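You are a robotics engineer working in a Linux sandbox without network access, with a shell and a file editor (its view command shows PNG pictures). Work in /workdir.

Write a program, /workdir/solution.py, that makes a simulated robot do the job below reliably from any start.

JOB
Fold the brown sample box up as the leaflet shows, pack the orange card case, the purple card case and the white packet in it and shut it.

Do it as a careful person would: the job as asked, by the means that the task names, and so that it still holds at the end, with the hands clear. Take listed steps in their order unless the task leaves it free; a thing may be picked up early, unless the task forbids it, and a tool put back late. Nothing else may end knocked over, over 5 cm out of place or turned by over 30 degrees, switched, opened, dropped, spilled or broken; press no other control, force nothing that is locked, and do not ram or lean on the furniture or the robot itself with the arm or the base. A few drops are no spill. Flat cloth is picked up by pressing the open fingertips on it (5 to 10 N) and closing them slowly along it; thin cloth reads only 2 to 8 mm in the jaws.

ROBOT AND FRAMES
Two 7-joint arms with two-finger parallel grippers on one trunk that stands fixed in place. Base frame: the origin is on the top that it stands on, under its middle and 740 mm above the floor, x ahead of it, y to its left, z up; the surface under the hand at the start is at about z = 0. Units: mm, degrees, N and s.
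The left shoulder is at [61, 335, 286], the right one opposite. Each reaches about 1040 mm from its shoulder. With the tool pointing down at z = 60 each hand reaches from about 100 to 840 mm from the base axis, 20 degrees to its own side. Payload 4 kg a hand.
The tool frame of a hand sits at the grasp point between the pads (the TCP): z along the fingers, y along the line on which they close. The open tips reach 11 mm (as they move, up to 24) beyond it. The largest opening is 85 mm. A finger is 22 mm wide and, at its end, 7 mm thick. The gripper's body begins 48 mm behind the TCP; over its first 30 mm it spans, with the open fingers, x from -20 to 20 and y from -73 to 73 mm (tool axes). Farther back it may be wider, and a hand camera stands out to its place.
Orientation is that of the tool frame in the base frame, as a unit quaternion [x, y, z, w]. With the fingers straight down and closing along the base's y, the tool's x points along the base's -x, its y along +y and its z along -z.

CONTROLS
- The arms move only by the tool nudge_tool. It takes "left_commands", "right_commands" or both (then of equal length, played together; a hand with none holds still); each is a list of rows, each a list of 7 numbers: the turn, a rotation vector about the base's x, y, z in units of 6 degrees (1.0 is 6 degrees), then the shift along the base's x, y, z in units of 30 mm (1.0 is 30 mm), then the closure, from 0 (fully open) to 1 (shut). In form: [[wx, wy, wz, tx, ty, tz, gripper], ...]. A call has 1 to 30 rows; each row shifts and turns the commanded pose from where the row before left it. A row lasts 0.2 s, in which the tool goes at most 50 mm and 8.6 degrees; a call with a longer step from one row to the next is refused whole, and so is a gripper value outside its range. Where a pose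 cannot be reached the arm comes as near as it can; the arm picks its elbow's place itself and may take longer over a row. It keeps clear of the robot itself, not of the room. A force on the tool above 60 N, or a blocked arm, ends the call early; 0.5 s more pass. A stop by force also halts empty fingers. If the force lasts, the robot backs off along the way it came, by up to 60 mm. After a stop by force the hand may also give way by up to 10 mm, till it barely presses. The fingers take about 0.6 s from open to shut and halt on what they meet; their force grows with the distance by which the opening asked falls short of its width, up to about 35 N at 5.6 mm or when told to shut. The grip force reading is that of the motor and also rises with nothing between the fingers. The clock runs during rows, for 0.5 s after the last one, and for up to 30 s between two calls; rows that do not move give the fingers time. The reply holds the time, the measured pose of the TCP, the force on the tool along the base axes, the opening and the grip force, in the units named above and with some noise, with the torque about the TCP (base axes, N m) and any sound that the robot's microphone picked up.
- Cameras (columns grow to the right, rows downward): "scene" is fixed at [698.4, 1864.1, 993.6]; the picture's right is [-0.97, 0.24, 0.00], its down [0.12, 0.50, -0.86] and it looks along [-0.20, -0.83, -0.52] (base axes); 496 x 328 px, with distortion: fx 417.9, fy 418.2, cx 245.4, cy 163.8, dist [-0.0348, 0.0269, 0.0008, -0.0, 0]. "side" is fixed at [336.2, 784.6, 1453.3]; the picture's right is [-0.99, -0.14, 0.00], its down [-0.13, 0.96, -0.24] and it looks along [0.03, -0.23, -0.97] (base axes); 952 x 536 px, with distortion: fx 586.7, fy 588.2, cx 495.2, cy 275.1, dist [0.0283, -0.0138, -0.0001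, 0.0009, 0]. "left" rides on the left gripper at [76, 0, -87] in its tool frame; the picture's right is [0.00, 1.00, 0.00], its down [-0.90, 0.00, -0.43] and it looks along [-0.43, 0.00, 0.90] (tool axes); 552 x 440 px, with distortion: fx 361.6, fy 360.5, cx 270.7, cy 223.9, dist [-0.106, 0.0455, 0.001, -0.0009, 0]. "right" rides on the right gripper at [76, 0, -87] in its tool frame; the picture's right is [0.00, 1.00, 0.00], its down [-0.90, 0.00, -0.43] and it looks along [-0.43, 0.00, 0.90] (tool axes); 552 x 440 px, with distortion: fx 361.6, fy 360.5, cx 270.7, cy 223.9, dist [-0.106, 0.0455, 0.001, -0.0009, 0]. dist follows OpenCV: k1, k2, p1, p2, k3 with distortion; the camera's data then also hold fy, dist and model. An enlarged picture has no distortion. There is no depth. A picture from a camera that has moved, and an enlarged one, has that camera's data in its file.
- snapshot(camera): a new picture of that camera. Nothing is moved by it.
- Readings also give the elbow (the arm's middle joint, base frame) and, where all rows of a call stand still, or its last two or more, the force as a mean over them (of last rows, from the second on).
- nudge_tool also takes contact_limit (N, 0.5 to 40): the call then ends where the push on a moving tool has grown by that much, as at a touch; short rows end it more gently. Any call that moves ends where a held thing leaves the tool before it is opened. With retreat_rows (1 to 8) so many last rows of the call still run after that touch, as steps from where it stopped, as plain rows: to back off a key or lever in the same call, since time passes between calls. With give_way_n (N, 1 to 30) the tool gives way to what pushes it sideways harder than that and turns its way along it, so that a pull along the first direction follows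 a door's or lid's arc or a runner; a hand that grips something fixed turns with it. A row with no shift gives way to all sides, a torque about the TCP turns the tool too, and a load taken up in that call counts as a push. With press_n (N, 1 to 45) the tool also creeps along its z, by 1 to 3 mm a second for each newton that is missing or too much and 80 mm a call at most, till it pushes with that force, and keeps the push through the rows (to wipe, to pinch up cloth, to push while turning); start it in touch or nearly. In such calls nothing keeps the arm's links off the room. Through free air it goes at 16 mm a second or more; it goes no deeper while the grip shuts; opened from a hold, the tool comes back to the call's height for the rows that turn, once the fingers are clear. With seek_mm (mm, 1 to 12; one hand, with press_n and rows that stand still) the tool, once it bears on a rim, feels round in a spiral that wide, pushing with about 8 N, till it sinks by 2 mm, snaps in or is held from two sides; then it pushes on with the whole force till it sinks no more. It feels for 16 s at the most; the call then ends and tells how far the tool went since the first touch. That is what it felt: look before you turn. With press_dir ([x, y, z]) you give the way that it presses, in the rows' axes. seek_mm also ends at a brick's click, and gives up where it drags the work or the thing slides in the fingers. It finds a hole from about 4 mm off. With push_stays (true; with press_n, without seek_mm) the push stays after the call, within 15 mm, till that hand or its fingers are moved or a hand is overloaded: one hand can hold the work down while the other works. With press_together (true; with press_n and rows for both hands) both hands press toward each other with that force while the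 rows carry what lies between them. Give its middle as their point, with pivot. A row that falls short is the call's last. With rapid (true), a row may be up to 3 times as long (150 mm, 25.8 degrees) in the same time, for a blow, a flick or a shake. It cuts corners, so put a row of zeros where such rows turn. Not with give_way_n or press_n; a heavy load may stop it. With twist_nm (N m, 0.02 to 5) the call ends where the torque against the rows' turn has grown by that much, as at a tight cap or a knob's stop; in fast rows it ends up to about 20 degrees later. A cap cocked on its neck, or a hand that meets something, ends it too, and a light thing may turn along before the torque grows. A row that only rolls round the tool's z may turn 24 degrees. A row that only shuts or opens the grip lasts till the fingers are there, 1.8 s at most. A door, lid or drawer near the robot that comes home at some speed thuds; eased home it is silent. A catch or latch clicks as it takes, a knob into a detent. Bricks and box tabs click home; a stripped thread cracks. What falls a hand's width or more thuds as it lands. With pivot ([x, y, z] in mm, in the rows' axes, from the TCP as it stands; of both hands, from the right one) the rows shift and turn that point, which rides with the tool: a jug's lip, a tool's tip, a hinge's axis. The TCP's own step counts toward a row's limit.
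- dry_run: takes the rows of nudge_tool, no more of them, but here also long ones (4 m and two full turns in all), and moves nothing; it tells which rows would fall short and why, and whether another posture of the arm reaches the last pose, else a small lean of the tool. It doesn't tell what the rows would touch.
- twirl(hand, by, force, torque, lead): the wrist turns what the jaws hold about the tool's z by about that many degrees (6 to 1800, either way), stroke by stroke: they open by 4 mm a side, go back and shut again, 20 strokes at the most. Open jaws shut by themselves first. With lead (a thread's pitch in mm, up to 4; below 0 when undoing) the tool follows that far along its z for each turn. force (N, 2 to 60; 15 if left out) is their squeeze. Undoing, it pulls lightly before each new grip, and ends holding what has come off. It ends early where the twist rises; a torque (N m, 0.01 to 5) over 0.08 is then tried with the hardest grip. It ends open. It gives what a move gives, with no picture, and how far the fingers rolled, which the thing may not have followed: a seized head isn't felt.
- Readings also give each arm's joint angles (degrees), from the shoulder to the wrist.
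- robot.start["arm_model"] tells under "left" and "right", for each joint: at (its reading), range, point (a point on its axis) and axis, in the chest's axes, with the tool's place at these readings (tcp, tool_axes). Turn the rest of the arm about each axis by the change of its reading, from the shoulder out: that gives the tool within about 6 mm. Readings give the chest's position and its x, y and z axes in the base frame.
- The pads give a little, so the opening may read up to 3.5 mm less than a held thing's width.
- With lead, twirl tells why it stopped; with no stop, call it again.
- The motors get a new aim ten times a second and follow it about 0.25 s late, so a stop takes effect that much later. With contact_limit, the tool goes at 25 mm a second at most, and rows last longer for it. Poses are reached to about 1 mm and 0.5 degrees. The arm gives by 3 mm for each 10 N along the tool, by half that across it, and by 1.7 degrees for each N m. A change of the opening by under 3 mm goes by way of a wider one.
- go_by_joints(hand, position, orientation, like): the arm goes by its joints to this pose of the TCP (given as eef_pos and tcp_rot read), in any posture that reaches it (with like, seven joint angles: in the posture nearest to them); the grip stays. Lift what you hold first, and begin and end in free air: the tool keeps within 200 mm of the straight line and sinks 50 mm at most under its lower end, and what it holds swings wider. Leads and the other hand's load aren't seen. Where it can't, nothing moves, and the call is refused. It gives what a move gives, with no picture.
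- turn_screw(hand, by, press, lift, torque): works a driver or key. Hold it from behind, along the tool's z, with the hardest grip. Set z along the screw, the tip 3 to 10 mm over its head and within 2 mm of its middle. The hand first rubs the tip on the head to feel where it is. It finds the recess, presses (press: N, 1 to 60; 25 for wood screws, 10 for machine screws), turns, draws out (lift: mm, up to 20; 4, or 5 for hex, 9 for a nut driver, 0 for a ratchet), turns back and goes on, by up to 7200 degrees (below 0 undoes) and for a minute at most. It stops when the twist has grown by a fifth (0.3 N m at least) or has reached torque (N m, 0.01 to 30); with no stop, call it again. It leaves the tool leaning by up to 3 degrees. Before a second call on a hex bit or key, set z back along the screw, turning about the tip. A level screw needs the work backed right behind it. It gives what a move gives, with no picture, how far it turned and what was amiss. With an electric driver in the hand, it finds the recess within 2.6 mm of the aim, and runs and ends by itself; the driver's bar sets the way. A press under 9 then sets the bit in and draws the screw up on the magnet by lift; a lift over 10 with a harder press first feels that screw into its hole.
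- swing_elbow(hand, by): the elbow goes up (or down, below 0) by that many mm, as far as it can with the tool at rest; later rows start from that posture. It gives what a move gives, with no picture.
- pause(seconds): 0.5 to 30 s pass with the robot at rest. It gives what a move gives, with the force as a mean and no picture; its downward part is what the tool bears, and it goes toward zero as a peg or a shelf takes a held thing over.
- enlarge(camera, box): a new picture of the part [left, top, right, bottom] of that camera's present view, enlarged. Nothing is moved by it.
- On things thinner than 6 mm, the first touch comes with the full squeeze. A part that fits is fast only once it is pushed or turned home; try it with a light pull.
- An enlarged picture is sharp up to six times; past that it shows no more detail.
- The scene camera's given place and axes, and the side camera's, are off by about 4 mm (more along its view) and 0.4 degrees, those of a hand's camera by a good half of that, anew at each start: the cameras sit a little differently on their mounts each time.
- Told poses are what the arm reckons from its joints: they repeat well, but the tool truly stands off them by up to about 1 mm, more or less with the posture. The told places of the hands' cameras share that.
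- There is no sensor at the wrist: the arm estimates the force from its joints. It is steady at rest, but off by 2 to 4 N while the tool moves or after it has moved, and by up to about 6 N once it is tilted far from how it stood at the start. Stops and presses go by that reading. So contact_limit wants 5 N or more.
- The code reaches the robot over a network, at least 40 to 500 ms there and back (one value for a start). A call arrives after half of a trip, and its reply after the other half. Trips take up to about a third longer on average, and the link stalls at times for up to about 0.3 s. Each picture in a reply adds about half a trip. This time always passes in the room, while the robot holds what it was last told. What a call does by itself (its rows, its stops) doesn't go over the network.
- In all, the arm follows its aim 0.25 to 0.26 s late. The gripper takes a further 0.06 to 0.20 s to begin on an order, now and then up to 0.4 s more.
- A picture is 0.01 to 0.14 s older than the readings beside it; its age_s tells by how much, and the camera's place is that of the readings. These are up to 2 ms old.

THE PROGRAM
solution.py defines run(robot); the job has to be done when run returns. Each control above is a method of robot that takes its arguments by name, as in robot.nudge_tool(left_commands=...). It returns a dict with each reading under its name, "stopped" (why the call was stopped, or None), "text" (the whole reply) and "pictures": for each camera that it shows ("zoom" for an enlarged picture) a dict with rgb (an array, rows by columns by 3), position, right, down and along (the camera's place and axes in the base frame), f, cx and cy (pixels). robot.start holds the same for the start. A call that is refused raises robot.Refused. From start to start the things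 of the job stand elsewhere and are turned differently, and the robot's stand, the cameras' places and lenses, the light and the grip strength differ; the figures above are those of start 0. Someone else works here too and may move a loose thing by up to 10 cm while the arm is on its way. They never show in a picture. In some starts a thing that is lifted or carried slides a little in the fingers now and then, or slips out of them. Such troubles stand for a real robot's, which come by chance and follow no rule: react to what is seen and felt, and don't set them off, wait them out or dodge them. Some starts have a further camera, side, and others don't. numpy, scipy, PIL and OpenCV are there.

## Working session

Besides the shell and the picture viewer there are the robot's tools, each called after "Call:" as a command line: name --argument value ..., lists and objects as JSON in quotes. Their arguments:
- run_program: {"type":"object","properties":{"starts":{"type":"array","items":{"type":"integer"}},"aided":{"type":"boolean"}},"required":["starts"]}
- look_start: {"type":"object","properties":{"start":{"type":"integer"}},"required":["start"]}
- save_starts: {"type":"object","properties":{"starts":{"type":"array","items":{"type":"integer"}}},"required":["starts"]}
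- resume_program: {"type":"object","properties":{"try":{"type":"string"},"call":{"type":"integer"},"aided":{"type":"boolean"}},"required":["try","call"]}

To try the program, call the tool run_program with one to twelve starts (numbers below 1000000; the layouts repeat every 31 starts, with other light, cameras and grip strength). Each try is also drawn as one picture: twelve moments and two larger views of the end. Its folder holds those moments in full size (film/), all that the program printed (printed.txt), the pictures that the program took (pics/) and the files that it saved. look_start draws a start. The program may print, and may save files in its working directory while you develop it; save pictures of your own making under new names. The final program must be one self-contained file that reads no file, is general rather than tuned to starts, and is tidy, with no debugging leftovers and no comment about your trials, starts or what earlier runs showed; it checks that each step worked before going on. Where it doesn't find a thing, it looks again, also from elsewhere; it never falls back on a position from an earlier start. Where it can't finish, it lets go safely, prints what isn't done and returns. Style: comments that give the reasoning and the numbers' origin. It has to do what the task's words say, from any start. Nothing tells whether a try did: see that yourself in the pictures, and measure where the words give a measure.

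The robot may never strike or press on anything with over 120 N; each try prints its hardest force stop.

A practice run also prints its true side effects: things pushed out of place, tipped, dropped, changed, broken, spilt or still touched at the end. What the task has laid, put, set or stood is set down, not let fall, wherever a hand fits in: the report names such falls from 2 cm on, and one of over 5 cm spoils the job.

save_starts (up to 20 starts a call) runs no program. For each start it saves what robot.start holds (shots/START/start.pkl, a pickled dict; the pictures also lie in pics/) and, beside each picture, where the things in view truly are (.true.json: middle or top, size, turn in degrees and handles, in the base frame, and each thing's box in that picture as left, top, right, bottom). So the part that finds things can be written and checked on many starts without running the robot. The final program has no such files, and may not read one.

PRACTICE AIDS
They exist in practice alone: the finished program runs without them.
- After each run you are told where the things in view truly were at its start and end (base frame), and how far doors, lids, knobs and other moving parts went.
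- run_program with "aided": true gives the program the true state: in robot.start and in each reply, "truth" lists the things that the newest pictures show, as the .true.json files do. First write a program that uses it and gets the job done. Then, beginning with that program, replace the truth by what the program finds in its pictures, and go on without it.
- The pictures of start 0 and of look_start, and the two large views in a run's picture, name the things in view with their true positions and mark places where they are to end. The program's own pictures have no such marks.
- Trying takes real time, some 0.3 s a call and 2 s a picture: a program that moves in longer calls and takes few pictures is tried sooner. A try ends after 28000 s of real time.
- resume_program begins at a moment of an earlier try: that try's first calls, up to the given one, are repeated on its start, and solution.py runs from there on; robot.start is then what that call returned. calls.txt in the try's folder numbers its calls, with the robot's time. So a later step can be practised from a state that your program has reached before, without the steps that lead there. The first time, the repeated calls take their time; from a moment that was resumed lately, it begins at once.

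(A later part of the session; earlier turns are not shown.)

```bash
cd /workdir; cat src/g_work.py
```

```text
# ---------------------------------------------------------------- doing the folds

TRIES = 4                        # at any one step


def carried_along(item, before, after):
    """An item that lies in the box, once the box has moved."""
    return item.at(*after.point(before.local(item.origin))[:2], item.yaw + after.yaw - before.yaw)


def gripped(name, pose, grip):
    """Where an item is that a hand in this pose holds with this grip."""
    axes = pose.axes @ grip.axes.T
    x, y, z = pose.tcp - axes @ grip.tcp
    return Item(name, x, y, bearing(axes[:, 0]), z)


class Job:
    def __init__(self, robot):
        self.hands = Hands(robot)
        self.eyes = Eyes(self.hands)
        self.room = Room()
        self.box = Box(0, 0, 0)
        self.items = {name: Item(name, 0, 0, 0) for name in SIZES}
        self.itinerary, self.step = None, 0
        self.held = None         # (hand, pose of touch) while a hand pins the box
        self.load = []           # the corners of what a hand carries

    def standing(self, folds=()):
        """The box with these folds, as the hold makes it stand."""
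        box = self.box.folded(dict(folds))
        return box.pinned(box.local(self.held[1].tip)[1]) if self.held else box

    def cloud(self, without=None):
        """The card and the items as balls."""
        return np.vstack([as_balls(self.standing().cloud())] + [item.balls() for item in self.others(without)])

    def survey(self):
        """Finds the room and the things in the first pictures, or else from elsewhere."""
        views = [self.eyes.view(camera, picture) for camera, picture in self.eyes.whole.items()]
        missing = self.see(views, [ROOM, BOX, *SIZES], anywhere=True)
        self.limber()
        self.look_around(missing, [{}], HANDS)
        self.look()

    def look(self, *outcomes, carried=None):
        """Brings the box and the items up to date. `outcomes` are the folds that a stroke may have left.
        `carried` is a hand and the item in it. Returns the views."""
        outcomes = outcomes or [{}]
        busy = [pair[0] for pair in (self.held, carried) if pair]
        self.load = [carried[1].corners(4)] if carried else []
        views = self.eyes.take(self.cloud()[:, :3])
        missing = self.see(views, [BOX, *self.items], outcomes)
        if missing:
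            missing = self.see(self.eyes.take(), missing, outcomes, anywhere=True)
        self.look_around(missing, outcomes, [hand for hand in HANDS if hand not in busy])
        return views

    def see(self, views, names, outcomes=({},), anywhere=False):
        """Finds what is named in the views; returns the names of what is not found."""
        missing = []
        if ROOM in names:
            self.room, sure = find_room([view for view in views if view.camera not in HANDS])
            missing += [ROOM] * (not sure)
        views = [view.without(self.room.screens + self.load) for view in views]
        if BOX in names:
            box = self.eyes.find_box(views, [self.standing(folds) for folds in outcomes], outcomes[0], self.items.values(), anywhere and self.room)
            if box:
                self.shift_box(box.folded({"floor": 0.0}))
            missing += [BOX] * (not box)
        for name in filter(SIZES.get, names):
            item = self.eyes.find_item(views, self.items[name], self.box, anywhere and self.room)
            if item:
                self.items[name] = Item(name, *item.origin[:2], item.yaw, CARD * self.box.bears(item.origin))
            missing += [name] * (not item)
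        return missing

    def shift_box(self, box):
        """What is packed goes with the box."""
        for item in list(self.items.values()):
            if packed(item, self.box):
                self.items[item.name] = carried_along(item, self.box, box)
        self.box = box

    def look_around(self, missing, outcomes, hands):
        """Takes these hands' cameras high over the table till nothing is missing, which also
        clears the view of the fixed cameras. The hands then go back to where they were."""
        were = {}
        for inward, hand in itertools.product((-25, 20, -70, -115), hands):
            if not missing:
                break
            way = self.way_to(hand, Pose(*(part[0] for part in from_polar(hand, (380, SIDES[hand] * inward, 360, 0, 0, 0))), FULL_GAP))
            if way:
                were.setdefault(hand, self.hands.aim[hand])
                self.hands.traverse(hand, way, self.room)
                missing = self.see(self.eyes.take(), missing, outcomes, anywhere=True)
        if missing:
            raise Trouble("not found: " + ", ".join(missing))
        for hand, pose in were.items():
            self.travel(hand, pose)

    def limber(self):
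        """Shuts the jaws and rolls each wrist toward the middle of its range, on the spot."""
        for hand in HANDS:
            now = to_polar(hand, self.hands.aim[hand])
            rolled = np.array([*now[:3], np.clip(now[3], -60, 60), *now[4:]])
            self.hands.follow(hand, [Pose(*pose) for pose in zip(*from_polar(hand, np.linspace(now, rolled, 16)))])

    def way_to(self, hand, goal, then=(), other=None, load=None):
        """A route to the goal, or None. The other arm must also be clear of the poses that follow `then`."""
        other = self.hands.shape(OTHER[hand]) if other is None else other
        shapes = shape_of(hand, [goal, *then])[0]
        if gaps(shapes, other).min() < LEAST_APART or self.room.gaps(shapes[:1])[0] < -10:
            return None
        return route(hand, self.hands.aim[hand], goal, self.room, self.cloud(), other, load)

    def travel(self, hand, goal, then=(), load=None):
        """Takes a hand to the goal, after the other one has made way if need be."""
        stop = None
        for _ in range(TRIES):
            way = None if stop else self.way_to(hand, goal, then, load=load)
            if way is None and self.make_way(OTHER[hand], goal, then, load):
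                way = self.way_to(hand, goal, then, load=load)
            if way is None:
                # Where the arms cross, this hand may itself be what keeps the other one from leaving.
                if load is None and self.make_way(hand):
                    continue
                break
            stop = self.hands.traverse(hand, way, self.room)
            if not stop or load is not None and "left the tool" in stop:
                return
            self.hands.call("swing_elbow", hand=hand, by=250)
        raise Trouble(f"no clear way for the {hand} hand")

    def make_way(self, hand, goal=None, then=(), load=None):
        """Takes this hand to the nearest place from which the other one can get to its goal or,
        without a goal, far away from the other arm. Returns whether it could."""
        if self.held and self.held[0] == hand:
            self.let_go()
        mover, now = OTHER[hand], to_polar(hand, self.hands.aim[hand])
        places = np.array([(radius, SIDES[hand] * inward, height, roll, 0, 0) for radius in (260, 330, 430, 530) for inward in range(-120, 76, 15)
                           for height in (150, 280, 400) for roll in (-60, 0, 60)], float)
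        tcp, axes = from_polar(hand, places)
        balls, slack = arm_shape(hand, tcp, axes)
        apart = gaps(balls, np.vstack([self.hands.shape(mover), *(shape_of(mover, [goal, *then])[0] if goal else ())]))
        free = np.min([slack, self.room.gaps(balls), apart + 15, gaps(balls[:, :GRIPPER], self.cloud())], axis=0) > 25
        cost = polar_rows(now, places) - np.minimum(apart, 200) / 30 - np.minimum(apart, 65 if goal else 250) / 4
        nearest = sorted(np.flatnonzero(free), key=lambda i: cost[i])
        for i in nearest[:8] + nearest[8::len(nearest) // 12 + 1]:
            if not goal or self.way_to(mover, goal, then, balls[i], load):
                way = self.way_to(hand, Pose(tcp[i], axes[i], self.hands.aim[hand].gap))
                if way and not self.hands.traverse(hand, way, self.room):
                    return True
        return False

    def above(self, touch):
        """Where a hand waits before it pins the box. A lid that stands off the table comes down on an arc."""
        if self.box.local(touch.tip)[1] > HALF_Y and self.box.folds["back wall"] > 6:
            return touch.shifted(self.box.axes @ (0, -12, HOVER + 10))
        return touch.lifted_to(HOVER)

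    def holds(self, hand, touch):
        """Whether this hand pins the box about there already."""
        return bool(self.held and self.held[0] == hand and np.linalg.norm(self.held[1].tcp - touch.tcp) < 8
                    and np.linalg.norm(turn_vector(self.held[1].axes @ touch.axes.T)) < 12)

    def pin(self, hand, touch, push):
        """Presses the box to the table with the shut fingers, and sets the force right by its reading."""
        hands = self.hands
        if self.holds(hand, touch):
            touch = self.held[1]
            stop = hands.go(hand, touch.pushing(push), 5)
        else:
            self.held = hand, touch
            stop = hands.follow(hand, linked([(hands.aim[hand], 0), (self.above(touch), 25), (touch.shifted(6 * Z), 25),
                                              (touch.pushing(push * Z / 2), 6), (touch.pushing(push), 6)])[1:])
        excess = hands.force(hand) + push
        if not stop and np.linalg.norm(excess) > 6:
            stop = hands.go(hand, touch.pushing(push + np.clip(0.8 * excess, -12, 12)), 5)
        if stop:
            self.let_go()

    def let_go(self):
        if self.held:
            hand, touch = self.held
            self.held = None
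            self.hands.follow(hand, linked([(self.hands.aim[hand], 0), (touch.shifted(4 * Z), 6), (self.above(touch), 25)])[1:])

    def prepare(self, step):
        """Gets both hands ready for the stroke that a step makes of the folds: one pins the box, the other
        waits at the start of its path. The box is looked at just before it is pinned, since it may
        have been moved meanwhile, and again once it is fast. A panel that had caught may have come free by then."""
        for _ in range(2 * TRIES):
            stroke = step(self.box.folds)
            self.settle(stroke)
            planned, plan = self.box, stroke.share(self.box, self.room, self.held)
            if plan.worker is None:
                raise Trouble(f"no room to fold the {stroke.name}")
            holder, touch = OTHER[plan.worker], plan.hold.placed(planned)
            keys = [pose.placed(planned) for pose in key_poses(plan.legs[0])]
            hands = shape_of(plan.worker, keys + [touch])[0][:, :GRIPPER]
            blocking = [item for item in self.loose() if gaps(hands, item.balls()).min() < 12 or in_the_way(item, [planned], 6)]
            if blocking:
                if not self.clear_away(blocking[0].name, [planned]):
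                    raise Trouble(f"the {blocking[0].name} could not be set aside")
                continue
            if not self.holds(holder, touch):
                self.let_go()
                self.travel(holder, self.above(touch), [touch])
            self.travel(plan.worker, keys[0])
            if not self.held:
                if np.linalg.norm(self.hands.aim[holder].tcp - self.above(touch).tcp) > 5:
                    self.travel(holder, self.above(touch), [touch])
                self.look()
                if moved(planned, self.box) > 15:
                    continue
                touch = plan.hold.placed(self.box)
            self.pin(holder, touch, self.box.axes @ stroke.push)
            self.look()
            if self.held and moved(planned, self.box) < 25 and all(abs(self.box.folds[name] - stroke.folds[name]) < 15 for name in stroke.leaves):
                return stroke, plan
        raise Trouble(f"the box would not stay put for the {stroke.name}")

    def perform(self, step, higher=0.0):
        """Does a step's stroke, as far as it will go, and returns it."""
        stroke, plan = self.prepare(step)
        box = Frame(*self.box.origin[:2], self.box.yaw, higher)
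        for hand, leg in zip(itertools.cycle((plan.worker, OTHER[plan.worker])), plan.legs):
            if hand != plan.worker:
                self.held = None
            if self.hands.follow(hand, [pose.placed(box) for pose in leg]):
                self.back_off(hand)
                break
        return stroke

    def back_off(self, hand):
        """After a stop: the hand goes up along its fingers, and the hold, which a stop ends, is given up."""
        pose = self.hands.aim[hand]
        free = pose.shifted(-15 * pose.axes[:, 2]).opened(pose.gap)
        self.hands.follow(hand, linked([(pose, 0), (free, 5), (free.shifted(25 * Z).lifted_to(HOVER + 25), 15)])[1:])
        if self.held:
            self.hands.resume(self.held[0])
            self.let_go()

    def fold_up(self):
        """The leaflet's steps up to the open box. The side with more room goes first."""
        if not self.step:
            side, _ = first_move(self.box, self.room, [step(self.box.folds) for step in STEPS[:2]])
            giver = min(HANDS, key=lambda hand: sum(np.linalg.norm(item.origin - SHOULDER[hand]) ** 2 for item in self.items.values()))
            self.itinerary = Itinerary(self.room, [STEPS[side], STEPS[1 - side], *STEPS[2:]], giver)
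        for step in self.itinerary.steps[self.step:]:
            # The card is 3 mm thick and the hand's height is known to 1 mm, so further tries vary it.
            # Folds are seen to a few degrees only, so each asks a little less than the one before.
            for tries, higher in enumerate((0.0, -1.0, 1.0, 0.0, 3.0)):
                stroke = self.perform(step, higher)
                unchanged = {name: stroke.folds[name] for name in stroke.leaves}
                if not stroke.clicks:
                    self.look(stroke.leaves, unchanged)
                elif self.hands.clicks < stroke.clicks:
                    self.look(unchanged, stroke.leaves)
                else:                    # tabs that are home tell more than a picture
                    self.box = self.box.folded(stroke.leaves)
                    self.look()
                if stroke.done(self.box.folds, self.hands.clicks, 1.5 * tries):
                    break
            else:
                raise Trouble(f"the {stroke.name} would not fold")
            self.step += 1

    def loose(self):
        """The items that are not in the box."""
        return [item for item in self.items.values() if not packed(item, self.box)]

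    def approach(self, plan):
        """Takes the open hand over the item; returns False where this carry has no way."""
        if not plan.has_way(self.hands.aim[plan.hand], self.room, self.cloud(plan.item.name)):
            return False
        try:
            self.travel(plan.hand, plan.wide(plan.item).lifted_to(HOVER), [plan.grip.placed(item) for item in (plan.item, plan.target)])
        except Trouble:
            return False
        return True

    def carry(self, carries):
        """One try at the first of these carries that has a way. Returns it, or None if none has."""
        self.let_go()
        plan = next(filter(self.approach, itertools.islice(carries, 12)), None)
        if plan is None:
            return None
        hands, hand, grip, name, box = self.hands, plan.hand, plan.grip, plan.item.name, self.box
        self.look()
        if moved(plan.item, self.items[name], 50) > 20:
            return plan
        item = self.items[name]
        wide = plan.wide(item)
        stop = hands.follow(hand, linked([(hands.aim[hand], 0), (wide.lifted_to(35), 25), (wide, 9), (wide, 9)])[1:])
        stop = stop or hands.follow(hand, [wide.opened(0)] * 4)
        try:
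            if not stop and abs(hands.measured(hand).gap - grip.gap) < 6:
                self.bring(plan, self.items.pop(name), box)
        finally:
            free = hands.aim[hand].opened(min(FULL_GAP, grip.gap + (9 if plan.boxed else 16)))
            hands.follow(hand, [free] * 3)
            hands.go(hand, free.lifted_to(HOVER + 20), 20)
        self.look()
        return plan

    def bring(self, plan, item, box):
        """Takes the gripped item to its target, which goes with the box if it lies in it. Whatever
        happens on the way, the item is lowered till it stands."""
        hands, hand, grip, target = self.hands, plan.hand, plan.grip, plan.target
        try:
            hands.go(hand, plan.over(item), 10)
            if self.gripping(hand, grip):
                self.travel(hand, plan.over(target), [grip.placed(target)], plan.load())
            if self.gripping(hand, grip):
                # The item may have slid in the fingers; the grip is taken as it is seen to be.
                pose = hands.measured(hand)
                seen = gripped(item.name, pose, grip)
                seen = self.eyes.check_item(self.look(carried=(hand, seen)), seen)
                grip = Pose(seen.local(pose.tcp), seen.axes.T @ pose.axes, grip.gap)
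                target = carried_along(target, box, self.box) if plan.boxed else target
                give = grip.placed(target).opened(0)
                hands.follow(hand, linked([(hands.aim[hand], 0), (give.lifted_to(hands.aim[hand].tip[2]), 20),
                                           (give.shifted(8 * Z), 12), (give, 3)])[1:])
        finally:
            below = hands.measured(hand)
            if self.gripping(hand, grip) and below.tcp[2] > grip.tcp[2] + CARD + 5:
                hands.go(hand, hands.aim[hand].shifted((grip.tcp[2] - below.tcp[2]) * Z), 5, contact_limit=8)
            left = gripped(item.name, below, grip)
            self.items[item.name] = target.at(*left.origin[:2], left.yaw)

    def gripping(self, hand, grip):
        return abs(self.hands.measured(hand).gap - grip.gap) < 8

    def others(self, name):
        return [item for item in self.items.values() if item.name != name]

    def clear_away(self, name, boxes, later=(), suits=None):
        """Sets an item down clear of the box in all these places. Returns whether it could."""
        for _ in range(2 * TRIES):
            plan = self.carry(filter(suits, parking_carries(self.items[name], self.room, boxes, later, self.others(name))))
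            if plan is None:
                break
            if np.linalg.norm(self.items[name].origin - plan.target.origin) < 25:
                return True
        return False

    def pack(self):
        """Where no hand reaches both an item and the box, the item is passed on by way of the table."""
        def carries(item):
            return packing_carries(item, self.box, self.others(item.name), self.room)

        packing = Packing(self.box.folds, self.itinerary.agenda[-1].giver)
        for _ in range(4 * TRIES):
            if not self.loose():
                self.items = {}          # they go with the box now
                return
            self.settle(packing)
            item = min(self.loose(), key=lambda item: list(SIZES).index(item.name))
            if not (self.carry(carries(item)) or self.clear_away(
                    item.name, [self.box], suits=lambda plan: any(onward.score > ENOUGH for onward in carries(plan.target)))):
                break
        raise Trouble(f"the {item.name} could not be packed")

    def shut(self):
        for _ in range(TRIES):
            self.perform(closing_duet)
            views = [view.without(self.room.screens) for view in self.look(SHUT, *AJAR)]
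            # Flap and wings cannot be seen in the shut box; outside, they would stick out and keep the lid up.
            if overhang(self.box.folded(SHUT), views) < 6:
                self.box = self.box.folded(SHUT)
                return
            if self.box.folds["lid"] > 70:
                self.reopen()
            self.withdraw(WALL + LID + FLAP)         # the lid may lean on a hand
            self.look(*AJAR[::-1])
        raise Trouble("the lid would not stay shut")

    def reopen(self):
        ways = [reopening_way(camera) for camera in CLOSING_CAMERAS]
        choices = [(rating(*reach[:2]), hand, number) for hand in HANDS for number, reach in Paths(ways).reach(hand, self.box, self.room, 0).items()]
        if choices:
            _, hand, number = max(choices)
            way = [pose.placed(self.box) for pose in ways[number]]
            self.travel(hand, way[0], key_poses(way))
            if self.hands.follow(hand, way):
                self.back_off(hand)

    def settle(self, stroke):
        """Slides the box to a better place, if the stroke lacks room here. Items make way for it,
        if possible for all its later moves too; where one cannot, the box goes elsewhere."""
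        fixed = []
        for _ in range(2 * TRIES):
            if not wall_grips(self.box):
                slides = [slide for slide in first_move(self.box, self.room, [stroke], fixed)[1:] if slide]
            elif stroke.share(self.box, self.room, least=ENOUGH, enough=ENOUGH).score > ENOUGH and well_placed(self.box, self.room, -10):
                return
            else:
                self.itinerary.agenda[self.step] = stroke        # as the folds really stand
                slides = self.itinerary.slides(self.box, self.step, fixed)
            if not slides or moved(self.box, slides[0].target) < 3:
                return
            blocking = [item for item in self.loose() if slides[0].sweeps(item)]
            if blocking and not self.clear_away(blocking[0].name, slides[0].places, sum((slide.places for slide in slides[1:]), [])):
                fixed.append(blocking[0])
            if not blocking:
                self.slide(slides[0])

    def slide(self, slide):
        planned, target, hand, grip = self.box, slide.target, slide.hand, slide.grip
        self.let_go()
        pinching = bool(wall_grips(planned))

        def ready(box):
            """The jaws open round the side, which may lean outward; or the fingertips just over the floor."""
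            pose = grip.placed(box)
            return pose.opened(56).shifted(8 * np.sign(grip.tcp[0]) * box.axes[:, 0]) if pinching else pose.shifted(5 * Z)

        self.travel(hand, ready(planned).lifted_to(HOVER), [grip.placed(place) for place in slide.places])
        self.look()
        if moved(planned, self.box) > 20 or any(in_the_way(item, slide.places, 0) for item in self.loose()):
            return
        count = math.ceil(max(np.linalg.norm(target.origin - planned.origin) / 14, abs(wrap(target.yaw - planned.yaw)) / 3))
        start = self.box
        way = [grip.placed(place) for place in sliding(start, target if pinching else target.at(*target.origin[:2], start.yaw), slide.bow, count)]
        if not pinching:
            way = [b.pushing(12 * (0.42 * unit(b.tcp - a.tcp) - Z)) for a, b in zip(way[:1] + way, way)]
        hands = self.hands
        stop = hands.follow(hand, linked([(hands.aim[hand], 0), (ready(start), 20), (way[0], 2)])[1:] + [way[0]] * 2)
        stop = stop or hands.follow(hand, way + way[-1:])
        turned = hands.aim[hand].axes @ grip.axes.T
        self.shift_box(start.at(*(hands.aim[hand].tcp - turned @ grip.tcp)[:2], bearing(turned[:, 0])))
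        hands.go(hand, ready(self.box), 2)
        hands.go(hand, ready(self.box).lifted_to(HOVER), 20)
        self.look()

    def persevere(self, stage):
        """Where a stage gets stuck, it has a second go after the arms have parted and all is seen anew."""
        try:
            stage()
        except Trouble as trouble:
            print(f"Starting afresh, since {trouble}.")
            self.withdraw()
            for hand in HANDS * 2:
                self.make_way(hand)
            self.look()
            stage()

    def withdraw(self, height=HOVER + 60):
        """Lets go of everything and lifts the hands clear."""
        self.let_go()
        for hand in HANDS:
            way = self.way_to(hand, self.hands.aim[hand].lifted_to(height))
            if way:
                self.hands.traverse(hand, way, self.room)


def run(robot):
    job = Job(robot)
    stages = {"folding the box": job.fold_up, "packing it": job.pack, "shutting it": job.shut}
    try:
        job.survey()
        for name, stage in list(stages.items()):
            job.persevere(stage)
            del stages[name]
        print("The box is folded, packed and shut.")
    except (Trouble, robot.Refused) as trouble:
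        print(f"Not done: {', '.join(stages)}. Reason: {trouble}")
    finally:
        job.withdraw()
```

```bash
cd /workdir; cat src/f_strokes.py; cat src/e_plan.py
```

```text
# ---------------------------------------------------------------- the folding strokes (box frame)

def facing_pose(point, facing, axes, push=NO_PUSH):
    """The shut fingers, touching this point with the rim that looks along `facing`."""
    facing = unit(facing - axes[:, 2] * (axes[:, 2] @ facing))
    return Pose.of_tip(point - tip_extent(axes, facing) * facing, axes, push=push)


def linked(corners):
    """A path through (pose, mm per row) pairs."""
    way = [corners[0][0]]
    for pose, step in corners[1:]:
        way += between(way[-1], pose, step)
    return way


def lifting_way(hinge, away, length, torque, push, rest, axes, handed):
    """Raises a panel that lies flat. No finger gets under it, so one corner of the fingertips
    pushes on the cut edge and lifts it a few mm by friction while the tool rolls. That leaves the
    other corner below the edge; a small twist hands the edge over to that corner's flank, from
    which it cannot slip off. `torque` (N mm) is what the crease takes, `handed` is 1 or -1."""
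    width = 2 * tip_extent(axes, np.cross(Z, away))
    overlap = 5.5
    roll, twist = np.degrees(np.arcsin(overlap / width)), np.degrees(np.arcsin(1.8 / width))
    handover = np.degrees(np.arcsin((overlap + 0.045 * length) / length))

    def at(angle, force, rolled, twisted, below):
        radial, square = cos(angle) * away + sin(angle) * Z, cos(angle) * Z - sin(angle) * away
        tool = turn(handed * rolled * roll * away) @ turn(handed * twisted * twist * Z) @ axes
        corner = hinge + length * radial + CARD / 2 * (Z - square) + (tip_extent(tool, Z) - below) * Z
        bending = torque / length * np.interp(angle, (0, 15, 22, 45), (0, 1, 1, 0.65))
        return facing_pose(corner, -away, tool, bending * square - force * radial)

    if length * sin(rest) > 12:
        # The edge stands high enough for the flank to meet it at once.
        touch = at(min(rest, 90), 0, 0, 0, 9)
        beside = touch.shifted((12 + length / 15) * away)
        way = linked([(beside.lifted_to(max(HOVER, beside.tip[2] + 30)), 0), (beside, 25), (touch, 8)])
        return way + [at(angle, push * np.interp(angle, (18, 60), (1, 0)), 0, 0, 9) for angle in np.arange(90, rest, -6)[::-1]]

    # The fingers bear lightly on the table till the push has built up, or they would ride over the edge.
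    # So they would with more than about 13 N on the corner; the full push comes after the handover.
    gentle = 10.5
    pushing = at(0, gentle, 0, 1, 0)
    beside = pushing.shifted(7 * away)
    way = linked([(beside.lifted_to(HOVER), 0), (beside.lifted_to(12), 32), (beside.pushing(-3 * Z), 5), (pushing.pushing(-2 * away - 3 * Z), 3),
                  (pushing.pushing(pushing.push - 3 * Z), 3), (pushing, 2)])
    way += [at(handover * t, gentle, t, 1, overlap * t) for t in (0.25, 0.5, 0.75, 1)]
    way += [at(handover, gentle, 1, twisted, overlap) for twisted in (1, 0.3, -0.3, -1)] + [at(handover, push, 1, -1, overlap)]
    for angle in np.linspace(handover, 90, 13 + int(length / 20))[1:]:
        fading = np.interp(angle, (25, 65), (1, 0))
        way.append(at(angle, push * np.interp(angle, (18, 60), (1, 0)), fading, -fading, np.interp(angle, (42, 90), (overlap, overlap + 1.5))))
    return way


def overfolding_way(hinge, away, radius, end, force, axes, presses):
    """Presses a standing panel on inward to `end` degrees and lets it come back, so many times."""
    def at(angle, push):
        outward = sin(angle) * away - cos(angle) * Z
        face = hinge + CARD / 2 * (Z + outward) + radius * (cos(angle) * away + sin(angle) * Z)
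        return facing_pose(face, -away, axes, -push * outward)

    way = [at(angle, force) for angle in np.linspace(98, end, round((end - 90) / 8))]
    way = (way + [way[-1]] * 2 + [at(angle, 0) for angle in np.arange(end - 20, 60, -20)] + [at(84, 0)]) * presses
    return way[:-1] + between(way[-2], way[-2].shifted(6 * away).lifted_to(HOVER), 30)


def square_tools(away):
    """Upright tools that meet an edge with a flat face of the fingers, for either way of rolling."""
    return [(downward(bearing(away) + quarter), handed) for quarter in (0, 90, 180, 270) for handed in (1, -1)]


def flap_ways(hinge, away, length, torque, push, rest, end, force, presses=1):
    return [lifting_way(hinge, away, length, torque, push, rest, axes, handed)
            + overfolding_way(hinge, away, length - 7, end, force, axes, presses)
            for axes, handed in square_tools(away)]


def braced(press, away):
    """The holding hand's push. The table grips with 0.42 of it; leaning on the box with a quarter
    of it, against the other hand's push to come, makes that 0.67."""
    return press * (0.25 * away - Z)


def side_stroke(side, folds):
    """A crease springs back to about 0.63 * (furthest angle - 20 degrees), and a little less far with
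    each press. The ears, bent back by the floor, stop a side near 150 degrees; three presses leave
    it nearly upright, as the roll needs it. Past upright an ear would catch in a slot,
    so from there the side is pushed back from within."""
    s, name = SIDES[side], side + " side"
    hinge, rest = np.array([s * HALF_X, 0, 0]), folds[name]
    if rest > 90:
        away, ways = -s * X, flap_ways(hinge, -s * X, WALL, 100, 5, 180 - rest, 98, 2)
    else:
        away, ways = s * X, flap_ways(hinge, s * X, WALL, 220, 12, rest, 165, 8, 3 if rest < 70 else 1)
    holds = [(s * x, y, CARD) for x in (-55, -20, 15) for y in (-25, 0, 25)]
    return Stroke(name, folds, ways, holds, braced(28, away), [{name: 90}, {name: 137}],
                  {name: 85, side + " front ear": -33, side + " back ear": -33}, {name: 80}, most=92)


def ear_stroke(side, end, folds):
    """The fingers sweep round the ear's crease, which leans with the side. A back ear is pressed nearly flat,
    so that it comes to rest square: one that overhangs the back wall's crease jams that wall."""
    s, e = SIDES[side], {"front": -1, "back": 1}[end]
    name = f"{side} {end} ear"
    lean = folds[side + " side"]
    height = 16.0
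    furthest, force, leaves, least = (160, 0, 80, 64) if end == "front" else (166, 4, 90, 83)

    def way(axes):
        def at(angle, push=0.0):
            box = Box(0, 0, 0, {side + " side": lean, name: angle})
            low, top = box.on_panel(name, [(s * 125, e * (EAR_Y + 34)), (s * 164.7, e * (EAR_Y + 34))], 0)
            low = low + (top - low) * np.clip((height - low[2]) / (top[2] - low[2]), 0, 1)
            outward = unit(-box.placing(name)[0][:, 2] * (1, 1, 0))
            touched = max(low, top, key=lambda point: point @ outward)
            return facing_pose(touched * (1, 1, 0) + height * Z, -outward, axes, -push * outward)

        first = min(folds[name], 30)
        beside = at(first).shifted(s * 14 * X)
        path = linked([(beside.lifted_to(HOVER), 0), (beside, 25), (beside, 8), (at(first), 8)])
        path += [at(angle, force * (angle > 120)) for angle in np.arange(furthest, first, -10)[::-1]] + [at(furthest, force)] * 2
        path += [at(angle) for angle in (*range(furthest - 25, 80, -25), 65)]
        return path + between(path[-1], path[-1].lifted_to(HOVER), 30)

    holds = [(s * x, -e * y, CARD) for x in (-70, -35, 0) for y in (-25, 0, 25)]
    holds += [(x, y, CARD) for x in (-60, 0, 60) for y in (95, 160)]
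    return Stroke(name, folds, [way(downward(camera)) for camera in range(0, 360, 45)], holds, -28 * Z, [{name: 90}],
                  {name: leaves, side + " side": lean - 8 * (end == "front")}, {name: least})


def on_inner_wall(x, wall, top, inner, radius):
    """A point of the inner wall's outer face, `radius` from its crease, and the outward normal there."""
    box = Box(0, 0, 0, {"front wall": wall, "wall top": top, "inner wall": inner})
    return box.on_panel("inner wall", (x, FRONT_CREASE - TOP - radius), 0), -box.placing("inner wall")[0][:, 2]


def kinking_way(x, axes):
    """Pushes the upright panel on. The sides stop the front wall near 98 degrees, so the wall
    top's crease yields. Going further would jam the panel on the ears; the hand leaves instead."""
    way = []
    for folds in ((83, 12, 11), (89, 12, 11), (95, 13, 12), (98, 19, 13), (98, 26, 14), (98, 34, 14), (98, 42, 14), (98, 50, 14)):
        face, outward = on_inner_wall(x, *folds, 35)
        way.append(facing_pose(face, Y, axes, -9 * outward))
    last = way[-1].shifted(0 * Z)
    return way + linked([(way[-1], 0), (last.shifted(14 * Z - 5 * Y), 8), (last.shifted(32 * Z - 35 * Y), 12), (last.shifted(55 * Z - 65 * Y), 20)])


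def front_wall_stroke(folds):
    """Front wall, wall top and inner wall go up as one panel, by the edge between the tabs."""
    rest = folds["front wall"] + (folds["wall top"] + folds["inner wall"]) / 2
    ways = [lifting_way(np.array([x, -HALF_Y, 0]), -Y, WALL + TOP + INNER, 400, 13, rest, axes, handed) + kinking_way(x, axes)
            for x in (-25, 0, 25) for axes, handed in square_tools(-Y) if abs(axes[1, 1]) > 0.5]
    holds = [(x, y, CARD) for x in (-70, -35, 0, 35, 70) for y in (15, 35)]
    return Stroke("front wall", folds, ways, holds, braced(33, -Y), [{"front wall": 90}], {"front wall": 52, "wall top": 20}, {"front wall": 44, "wall top": 10})


def rolling_way(wall, roll, camera):
    """The fingertips' end face carries the inner wall's edge over, with the front wall kept near
    70 degrees, till the panel lies level on the ears. Pressed down there, it tips over their top
    edge and draws the front wall up. It is pushed home against them, and a press on the wall top
    clicks the tabs into their slots."""
    def at(tip, push, lean):
        return Pose.of_tip(np.array(tip, float), downward(camera, lean * Y), push=push)

    def on_edge(wall, slope, push, lean):
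        top = min(slope - wall - 10, 95)
        return at(on_inner_wall(0, wall, top, slope - wall - top, INNER + np.interp(slope, (120, 170), (0.5, 5.5)))[0], push, lean)

    def behind(wall, height, inward):
        return at((0, -HALF_Y - WALL * cos(wall) - CARD / 2 - TIP_X, height), (0, inward, 0), 0)

    first = wall + roll
    if roll < 70:
        touch = on_edge(wall, first, NO_PUSH, np.interp(first, (110, 190), (-12, 15)))
        way = linked([(touch.shifted(25 * Z), 0), (touch.shifted(4 * Z), 12), (touch.pushing((0, 2, -11)), 4)])
        for slope in np.arange(178, first + 4, -8)[::-1]:
            way.append(on_edge(np.interp(slope, (min(first + 15, 149), 150, 178), (wall, 72, 70)), slope,
                               (0, np.interp(slope, (90, 150, 180), (5, 2, -2)), np.interp(slope, (90, 140), (-11, -8))),
                               np.interp(slope, (110, 190), (-12, 15))))
    else:
        # A roll that has sprung back stands like a hook. The wall is pushed up from outside, and
        # the fingers ride over its top, pressing hard enough for their friction to keep it there.
        beside = behind(wall, 20, 0).shifted(-12 * Y)
        way = linked([(beside.lifted_to(HOVER), 0), (beside, 20), (behind(max(wall, 82), 30, 8), 6), (behind(max(wall, 82), 46, 8), 5),
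                      (at((0, -82, 51), (0, 8, -8), 0), 3), (at((0, -70, 52), (0, 8, -15), 3), 4), (at((0, -48, 49), (0, 6, -14), 12), 4)])
    # Places of the fingertips (y, z), forces (y, z) and lean as the panel gives way.
    for y, z, outward, down, lean in ((-32, 47, 3, 10, 15), (-33, 42, 4, 16, 15), (-35, 36, 8, 19, 15), (-38, 29, 10, 12, 15),
                                      (-42, 20, 9, 4, 15), (-42, 5, 8, 5, 5)):
        way += between(way[-1], at((0, y, z), (0, -outward, -down), lean), 3.5)
    # The tabs scrape hard over the floor. So the panel is pushed at its very edge, and borne
    # upward till the tabs are over their slots.
    home = at((0, -54, 4.5), (0, -23, 5), 5)
    clear = at((0, -35, 16), NO_PUSH, 8)
    top = at((0, -67, WALL + CARD), NO_PUSH, 0)
    pressed = top.pushing(-28 * Z)
    return way + linked([(way[-1], 0), (home, 3.5), (home, 1), (home, 1), (home.pushing(-2 * Z), 4), (clear, 8),
                         (clear.lifted_to(66), 20), (top.shifted(18 * Z), 20), (top.shifted(2 * Z), 8), (pressed, 4), (pressed, 1),
                         (top.shifted(2 * Z), 7), (top.lifted_to(HOVER + 10), 20)])[1:]


def roll_stroke(folds):
    """The hold lies in line with the outward push, so that the box cannot turn about it."""
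    ways = [rolling_way(folds["front wall"], folds["wall top"] + folds["inner wall"], camera) for camera in (90, -90)]
    holds = [(0, y, CARD) for y in (55, 95, 140, 185)]
    return Stroke("inner wall", folds, ways, holds, (0, 12, -40), [{"front wall": 90}], SQUARED, {"front wall": 80}, clicks=2)


def back_wall_stroke(folds):
    """Lifting the long lid would bend the wrong crease. So the back wall is pinned instead and the
    tray tipped up by a side: that breaks the wall's crease and leaves the lid's end off the table."""
    def tipped(pose, angle):
        hinge = np.array([0, HALF_Y, CARD / 2])
        return Pose.of_tip(hinge + turn(-angle * X) @ (pose.tip - hinge), turn(-angle * X) @ pose.axes)

    ways = []
    for s, camera, lean in itertools.product((-1, 1), (90, -90), (-30, -15)):
        grip = Pose.of_tip(np.array([s * HALF_X, -5, 20.0]), downward(camera, lean * Y))
        wide = grip.opened(30)
        arc = [tipped(grip, angle) for angle in np.arange(0, 55, 6)]
        ways.append(linked([(wide.lifted_to(HOVER), 0), (wide, 20)]) + [grip] * 4 + arc + arc[::-1] + [wide] * 3
                    + between(wide, wide.lifted_to(HOVER), 25))
    return Stroke("back wall", folds, ways, [(x, 102, CARD) for x in (-45, 0, 45)], -30 * Z, [{}],
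                  {"back wall": 9, "lid": 3}, {"back wall": 5})


def wing_stroke(side, folds):
    """Pressed nearly flat on the lid, a wing comes to rest upright, as it must to pass inside the side."""
    s, name = SIDES[side], side + " lid wing"
    ways = flap_ways(np.array([s * LID_X, 197, 0]), s * X, FLAP, 200, 13, folds[name], 177, 5)
    holds = [(s * x, y, CARD) for x in (-55, -20, 15) for y in (170, 195, 220)]
    return Stroke(name, folds, ways, holds, braced(32, s * X), [{name: 90}], {name: 89}, {name: 85})


def flap_stroke(folds):
    """The box has no catch: the flap's spring against the inner wall is what keeps the lid down.
    So it is bent no further than tucking it in takes, and comes to rest near 50 degrees."""
    ways = flap_ways(np.array([0, FLAP_CREASE, 0]), Y, FLAP, 330, 17, folds["lid flap"], 106, 8.25)
    holds = [(x, y, CARD) for x in (-15, 0, 15) for y in (132, 150)]
    return Stroke("lid flap", folds, ways, holds, braced(36, Y), [{"lid flap": 90}], {"lid flap": 51}, {"lid flap": 38})


def behind_lid(wall, lid, radius, axes):
    """The fingers pushing the lid on: with their flank on its end, or on the flap if that is met
    first, while it leans back over them; then with their rim on its outer face."""
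    box = Box(0, 0, 0, {"back wall": wall, "lid": lid})
    upright = bearing(-axes[1:, 2])
    end, spot = box.on_panel("lid", [(0, FLAP_CREASE + 1), (0, LID_CREASE + radius)], 0)
< truncated lines 251-277 >
..., (beside, 25), (touch, 8)])
    rising += [raising(angle) for angle in np.arange(90, wall, -1.6)[::-1]]
    rising += [behind_lid(90, angle, min(inmost, np.interp(angle, (38, 57), (far, 85))), axes) for angle in np.arange(57, bent, -1.6)[::-1]]
    rising += between(rising[-1], behind_lid(90, max(57, bent), near, axes), 8)
    over = behind_lid(90, low, near, axes)
    pin = facing_pose(Box(0, 0, 0, {"back wall": 90, "lid": low}).on_panel("lid", (0, LID_CREASE + 10), 0), -Y, downward(camera))
    pinning = linked([(over, 0), (over.shifted(8 * Z + 5 * Y), 5), (pin.shifted(14 * Z + 3 * Y), 14), (pin.shifted(3 * Z), 5), (pin.pushing(-8 * Z), 4)])
    leaving = linked([(pin, 0), (pin.shifted(6 * Z), 4), (pin.shifted(50 * Z + 70 * Y), 25)])
    return [rising, between(rising[-1], over, 4), pinning, between(pinning[-1], pin.pushing(-24 * Z), 4), leaving]


def tucking_legs(folds, camera, lean):
    """The other hand's part: it pins the front wall's outer edge, leaning out from under the flap, and
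    stays till the lid is so low that the box cannot shoot away. Then it tucks the flap in and presses the lid flush."""
    def on_flap(lid, flap, force):
        """Pushed on its face, a flap that is little bent slips away and the lid goes down instead.
        So the fingers' end first pushes on its edge, nearly in line with the lid."""
        box = Box(0, 0, 0, {"back wall": 90, "lid": lid, "lid flap": flap})
        slope = lid + flap - 90
        leaning = np.interp(slope, (48, 76), (lean, 15))
        axes, push = downward(camera, -leaning * Y), -force * box.placing("lid")[0][:, 1]
        edge, face = box.on_panel("lid flap", [(0, FLAP_CREASE + FLAP), (0, FLAP_CREASE + FLAP - TIP_X)], 0)
        return Pose.of_tip(edge, axes, push=push) if slope < leaning else facing_pose(face, Y, axes, push)

    tuck = 105                              # the flap's edge clears the inner wall from 97 degrees on, and it lags by 8
    hold = Pose.of_tip(np.array([0, -HALF_Y - 1, WALL + CARD]), downward(camera, -lean * Y))
    low, rest = lowered(folds), min(folds["lid flap"], 75)
    waiting = on_flap(low - 6, rest, 0).shifted(16 * Z - 20 * Y)
    off = linked([(hold, 0), (hold.shifted(4 * Z), 5), (hold.shifted(6 * Z - 55 * Y), 15), (waiting, 25)])
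    touching = linked([(waiting, 0), (on_flap(low, rest, 0).shifted(8 * Z - 8 * Y), 12), (on_flap(low + 0.5, rest + 4, 2), 4)])
    bending = [on_flap(np.interp(flap, (60, tuck), (low, max(low, 66))), flap, 5) for flap in np.arange(tuck, rest + 6, -7)[::-1]]
    tucks = [on_flap(lid, flap, 5) for lid, flap in ((70, tuck), (72, tuck), (74, tuck), (77, tuck - 2))]
    free = tucks[-1].shifted(-13 * Y)
    lid = pressing_pose(np.array([0, -47, WALL + CARD + 0.5]), free.axes)
    tucking = linked([(bending[-1], 0), *((pose, 4) for pose in tucks), (free, 3), (free.shifted(45 * Z), 15),
                      (lid.shifted(47 * Z), 15), (lid.shifted(32 * Z), 10), (lid.shifted(15 * Z), 4)])
    flush, top = (pressing_pose(np.array([0, y, WALL + CARD + 0.5]), downward(camera)) for y in (-47, -68))
    pressing = linked([(tucking[-1], 0), (flush, 3), (flush, 1), (flush.shifted(9 * Z), 5), (top.shifted(9 * Z), 12), (top.shifted(2 * Z), 5)])
    pressing += linked([(pressing[-1], 0), (top.pushing(-24 * Z), 4), (top.shifted(3 * Z), 6), (top.shifted(50 * Z), 20)])
    return [[hold], off, touching, bending, tucking, pressing]


# Neither hand turns its knuckles toward the flap, which would catch in them.
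CLOSING_CAMERAS = (45, 90, 135, -45, -90, -135)


def closing_duet(folds):
    return Duet("lid", folds, [raising_legs(folds, camera, lean) for lean in (18, 4) for camera in CLOSING_CAMERAS],
                [tucking_legs(folds, camera, 42) for camera in CLOSING_CAMERAS], (0, 7, -27), {"back wall": 90, "lid": 57}, SHUT)


def reopening_way(camera):
    """The leaning fingers rise close before the front wall. A flap that has come down outside
    it rides up on their flank, till the wings are free of the sides and the lid springs open."""
    axes = downward(camera, -42 * Y)
    edges = [Box(0, 0, 0, {"back wall": 90, "lid": lid, "lid flap": 47}).on_panel("lid flap", (0, FLAP_CREASE + FLAP)) for lid in range(86, 40, -3)]
    arc = [facing_pose(edge + 9 * axes[:, 2], Y + Z, axes) for edge in edges]
    beside = arc[0].shifted(-28 * Y)
    return linked([(beside.lifted_to(HOVER), 0), (beside, 20), (arc[0], 7)]) + arc + between(arc[-1], arc[-1].shifted(-50 * Y), 20)


# The leaflet's steps up to the packing.
STEPS = ([functools.partial(side_stroke, side) for side in SIDES]
         + [functools.partial(ear_stroke, side, "front") for side in SIDES] + [front_wall_stroke, roll_stroke]
         + [functools.partial(ear_stroke, side, "back") for side in SIDES] + [back_wall_stroke]
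         + [functools.partial(wing_stroke, side) for side in SIDES] + [flap_stroke])
SHUT = {"back wall": 87, "lid": 93, "lid flap": 85}
# How else the shutting may end: the flap outside the front wall or on top of it, or the lid sprung open.
AJAR = [dict(zip(SHUT, angles)) for angles in ((86, 84, 25), (84, 73, 30), (88, 79, 88), (18, 33, 54), (50, 50, 40))]

# ---------------------------------------------------------------- sharing a fold between the hands

HOVER = 75.0                     # height of the fingertips before and after a stroke
AMPLE = 35.0                     # more clearance than this counts for nothing


def rating(free, awkward):
    """A clearance, less a cost for leaning and rolling the tool that counts where room is ample."""
    return free - awkward * np.clip(free / AMPLE, 0, 1)


def key_poses(way):
    """A few poses that stand for a path when its clearance is reckoned."""
    traits = np.array([[*pose.tcp, *(100 * pose.axes.ravel()), *pose.push] for pose in way])
    chosen, apart = [], np.full(len(way), math.inf)
    for i in range(len(way)):
        if apart[i] > 32 or i == len(way) - 1:
            chosen.append(way[i])
            apart = np.minimum(apart, np.linalg.norm(traits - traits[i], axis=1))
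    return chosen


class Paths:
    """The key poses of several paths in the box's frame, as arrays."""

    def __init__(self, ways):
        keys = [key_poses(way) for way in ways]
        self.owner = np.repeat(np.arange(len(keys)), [len(poses) for poses in keys])
        self.firsts = np.flatnonzero(np.diff(self.owner, prepend=-1))
        self.tcp, self.axes, self.tip, self.push = (np.array([getattr(pose, name) for poses in keys for pose in poses])
                                                    for name in ("tcp", "axes", "tip", "push"))
        self.gap = max(pose.gap for poses in keys for pose in poses)

    def reach(self, hand, box, room, least):
        """For the paths on which this hand keeps that much freedom: {number: (freedom, awkwardness, the arm's balls)}"""
        tcp, axes = box.point(self.tcp), box.axes @ self.axes
        # Fingers that come down beside the table would catch on its edge.
        on_table = np.where(self.tip[:, 2] < CARD, -outside(tcp, room.table) - 5, AMPLE)
        free = np.min([arm_posture(hand, tcp, axes)[2], strength(hand, tcp, self.push), on_table], axis=0)
        kept = (np.minimum.reduceat(free, self.firsts) > least)[self.owner]
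        if not kept.any():
            return {}
        balls = arm_shape(hand, tcp[kept], axes[kept], self.gap)[0]
        free[kept] = np.minimum(free[kept], room.gaps(balls))
        free = np.minimum.reduceat(free, self.firsts)
        rolls = wrap(bearing(axes[self.firsts, :, 0]) - bearing(tcp[self.firsts] - SHOULDER[hand]))
        return {i: (free[i], 0.02 * abs(rolls[i]), balls[self.owner[kept] == i]) for i in np.flatnonzero(free > least)}


def thinned(balls):
    """One ball of each group that nearly coincides."""
    balls = balls.reshape(-1, 4)
    return balls[np.unique(np.round(balls / 12) @ (1e6, 1e3, 1, 1e9), return_index=True)[1]]


def pressing_pose(point, axes):
    """The shut fingers touching a level face at this point."""
    return Pose.of_tip(point + tip_extent(axes, Z) * Z, axes)


LEANS = [np.zeros(3)] + [size * level(side) for size in (14, 28, 40) for side in range(0, 360, 45)]
HOLDING_TOOLS = np.array([downward(camera, lean) for camera in range(0, 360, 45) for lean in LEANS])


class Share:
    """Which hand works, where the other one presses, and the paths that they take in turn."""

    def __init__(self, score, worker=None, hold=None, legs=()):
        self.score, self.worker, self.hold, self.legs = score, worker, hold, legs


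class Stroke:
    """One fold, in the box's frame. `ways` are the paths that the working hand may take, `holds` the
    points where the other one may pin the box with its `push`. `stages` are the folds on the way,
    `leaves` those that it should leave, and `least` those that must be reached, in their sum, with
    none over `most`. `clicks` is the number of tabs that must have been heard to go home."""

    def __init__(self, name, folds, ways, holds, push, stages, leaves, least, most=math.inf, clicks=0):
        self.name, self.ways, self.leaves, self.least, self.most, self.clicks = name, ways, leaves, least, most, clicks
        self.folds, self.paths, self.push = folds, Paths(ways), np.array(push, float)
        self.tips = np.repeat(np.array(holds, float), len(HOLDING_TOOLS), axis=0)
        self.axes = np.tile(HOLDING_TOOLS, (len(holds), 1, 1))
        self.tcp = self.tips + 4 * Z - tip_reach(0) * self.axes[:, :, 2]
        self.leaning = 0.2 * np.degrees(np.arccos(-self.axes[:, 2, 2]))

        # How clear each hold is of the card and of the working hand does not depend on the box's place.
        holding = hand_balls(self.tcp, self.axes)
        box = Box(0, 0, 0, folds).pinned(holds[0][1])
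        card = np.vstack([box.folded(stage).cloud() for stage in stages])
        clear = gaps(holding[:, :GRIPPER], thinned(as_balls(card[card[:, 2] > CARD + 6]))) + 15
        working = hand_balls(self.paths.tcp, self.paths.axes, self.paths.gap)
        self.clear = [np.minimum(clear, gaps(holding, thinned(working[self.paths.owner == i])) + 8) for i in range(len(ways))]

    def done(self, folds, clicks, slack):
        return (sum(folds[name] - angle for name, angle in self.least.items()) >= -slack
                and max(folds[name] for name in self.least) <= self.most + slack and (clicks >= self.clicks or slack >= 3))

    def share(self, box, room, held=None, least=0.0, enough=math.inf):
        """The roomiest way to do it that scores above `least`, or the first one that scores `enough`.
        `held` is (hand, pose) of a hold that may be kept."""
        best = Share(least)
        for worker in HANDS:
            holder = OTHER[worker]
            paths = self.paths.reach(worker, box, room, best.score)
            if not paths:
                continue
            tcp, axes = box.point(self.tcp), box.axes @ self.axes
            freedom = strength(holder, tcp, self.push)
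            if freedom.max() <= best.score:
                continue
            freedom = np.minimum(freedom, arm_posture(holder, tcp, axes)[2])
            awkward = self.leaning + 0.02 * np.abs(wrap(bearing(axes[:, :, 0]) - bearing(tcp - SHOULDER[holder])))
            if held and held[0] == holder:
                # A hold that stays keeps the box where it was measured.
                apart = np.linalg.norm(box.point(self.tips) - held[1].tip, axis=1) + 100 * np.abs(axes - held[1].axes).max(axis=(1, 2))
                awkward[apart < 15] -= 8
            for i, (free, cost, balls) in sorted(paths.items(), key=lambda path: -rating(*path[1][:2])):
                frees = np.minimum(np.minimum(freedom, self.clear[i]), free)
                hope = rating(frees, awkward + cost)
                order = np.argsort(-hope)[:np.count_nonzero(hope > best.score)]
                # The likeliest holds first, then a sample of the rest.
                for batch in (order[:24], order[24::max(1, len(order) // (72 if enough < math.inf else 400))]):
                    if len(batch) and hope[batch[0]] > best.score:
                        holding = arm_shape(holder, tcp[batch], axes[batch])[0]
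                        scores = rating(np.min([frees[batch], room.gaps(holding), gaps(holding, thinned(balls)) + 8], axis=0), awkward[batch] + cost)
                        if scores.max() > best.score:
                            hold = batch[scores.argmax()]
                            best = Share(scores.max(), worker, pressing_pose(self.tips[hold], self.axes[hold]), [self.ways[i]])
                            if best.score >= enough:
                                return best
        return best if best.worker else Share(0.0)


class Duet:
    """A fold in which the hands take turns. `leading` and `answering` are the choices for each,
    as lists of paths; an answer begins with the pose that pins the box, clear of the `stage`."""

    def __init__(self, name, folds, leading, answering, push, stage, leaves):
        self.name, self.folds, self.push, self.leaves, self.stage = name, folds, np.array(push, float), leaves, stage
        self.parts = [(choices, Paths(sum(choices, []))) for choices in (leading, answering)]

    @staticmethod
    def choices(hand, part, box, room, least):
        choices, paths = part
        reach = paths.reach(hand, box, room, least)
        for number, legs in enumerate(choices):
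            found = [reach.get(number * len(legs) + i) for i in range(len(legs))]
            if all(found):
                yield [balls for _, _, balls in found], min(free for free, _, _ in found), found[0][1], legs

    def share(self, box, room, held=None, least=0.0, enough=math.inf):
        best = Share(least)
        card = box.folded(self.stage).cloud()
        card = as_balls(card[card[:, 2] > WALL + 15])
        for worker in HANDS:
            leads = list(self.choices(worker, self.parts[0], box, room, best.score))
            answers = [(balls, min(free, gaps(balls[0][:, :GRIPPER], card).min() + 20), cost, legs)
                       for balls, free, cost, legs in self.choices(OTHER[worker], self.parts[1], box, room, best.score)] if leads else []
            pairs = [(min(lead[1], answer[1]), lead[2] + answer[2], lead, answer) for lead in leads for answer in answers]
            for free, cost, lead, answer in sorted(pairs, key=lambda pair: -rating(*pair[:2])):
                turns = [answer[0][0], *itertools.chain(*zip(lead[0], answer[0][1:]))]
                for waiting, moving in zip(turns, turns[1:]):
                    if rating(free, cost) > best.score:
                        free = min(free, gaps(moving, waiting[-1]).min() + 8)
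                if rating(free, cost) > best.score:
                    best = Share(rating(free, cost), worker, answer[3][0][0], list(itertools.chain(*zip(lead[3], answer[3][1:]))))
                    if best.score >= enough:
                        return best
        return best if best.worker else Share(0.0)
```

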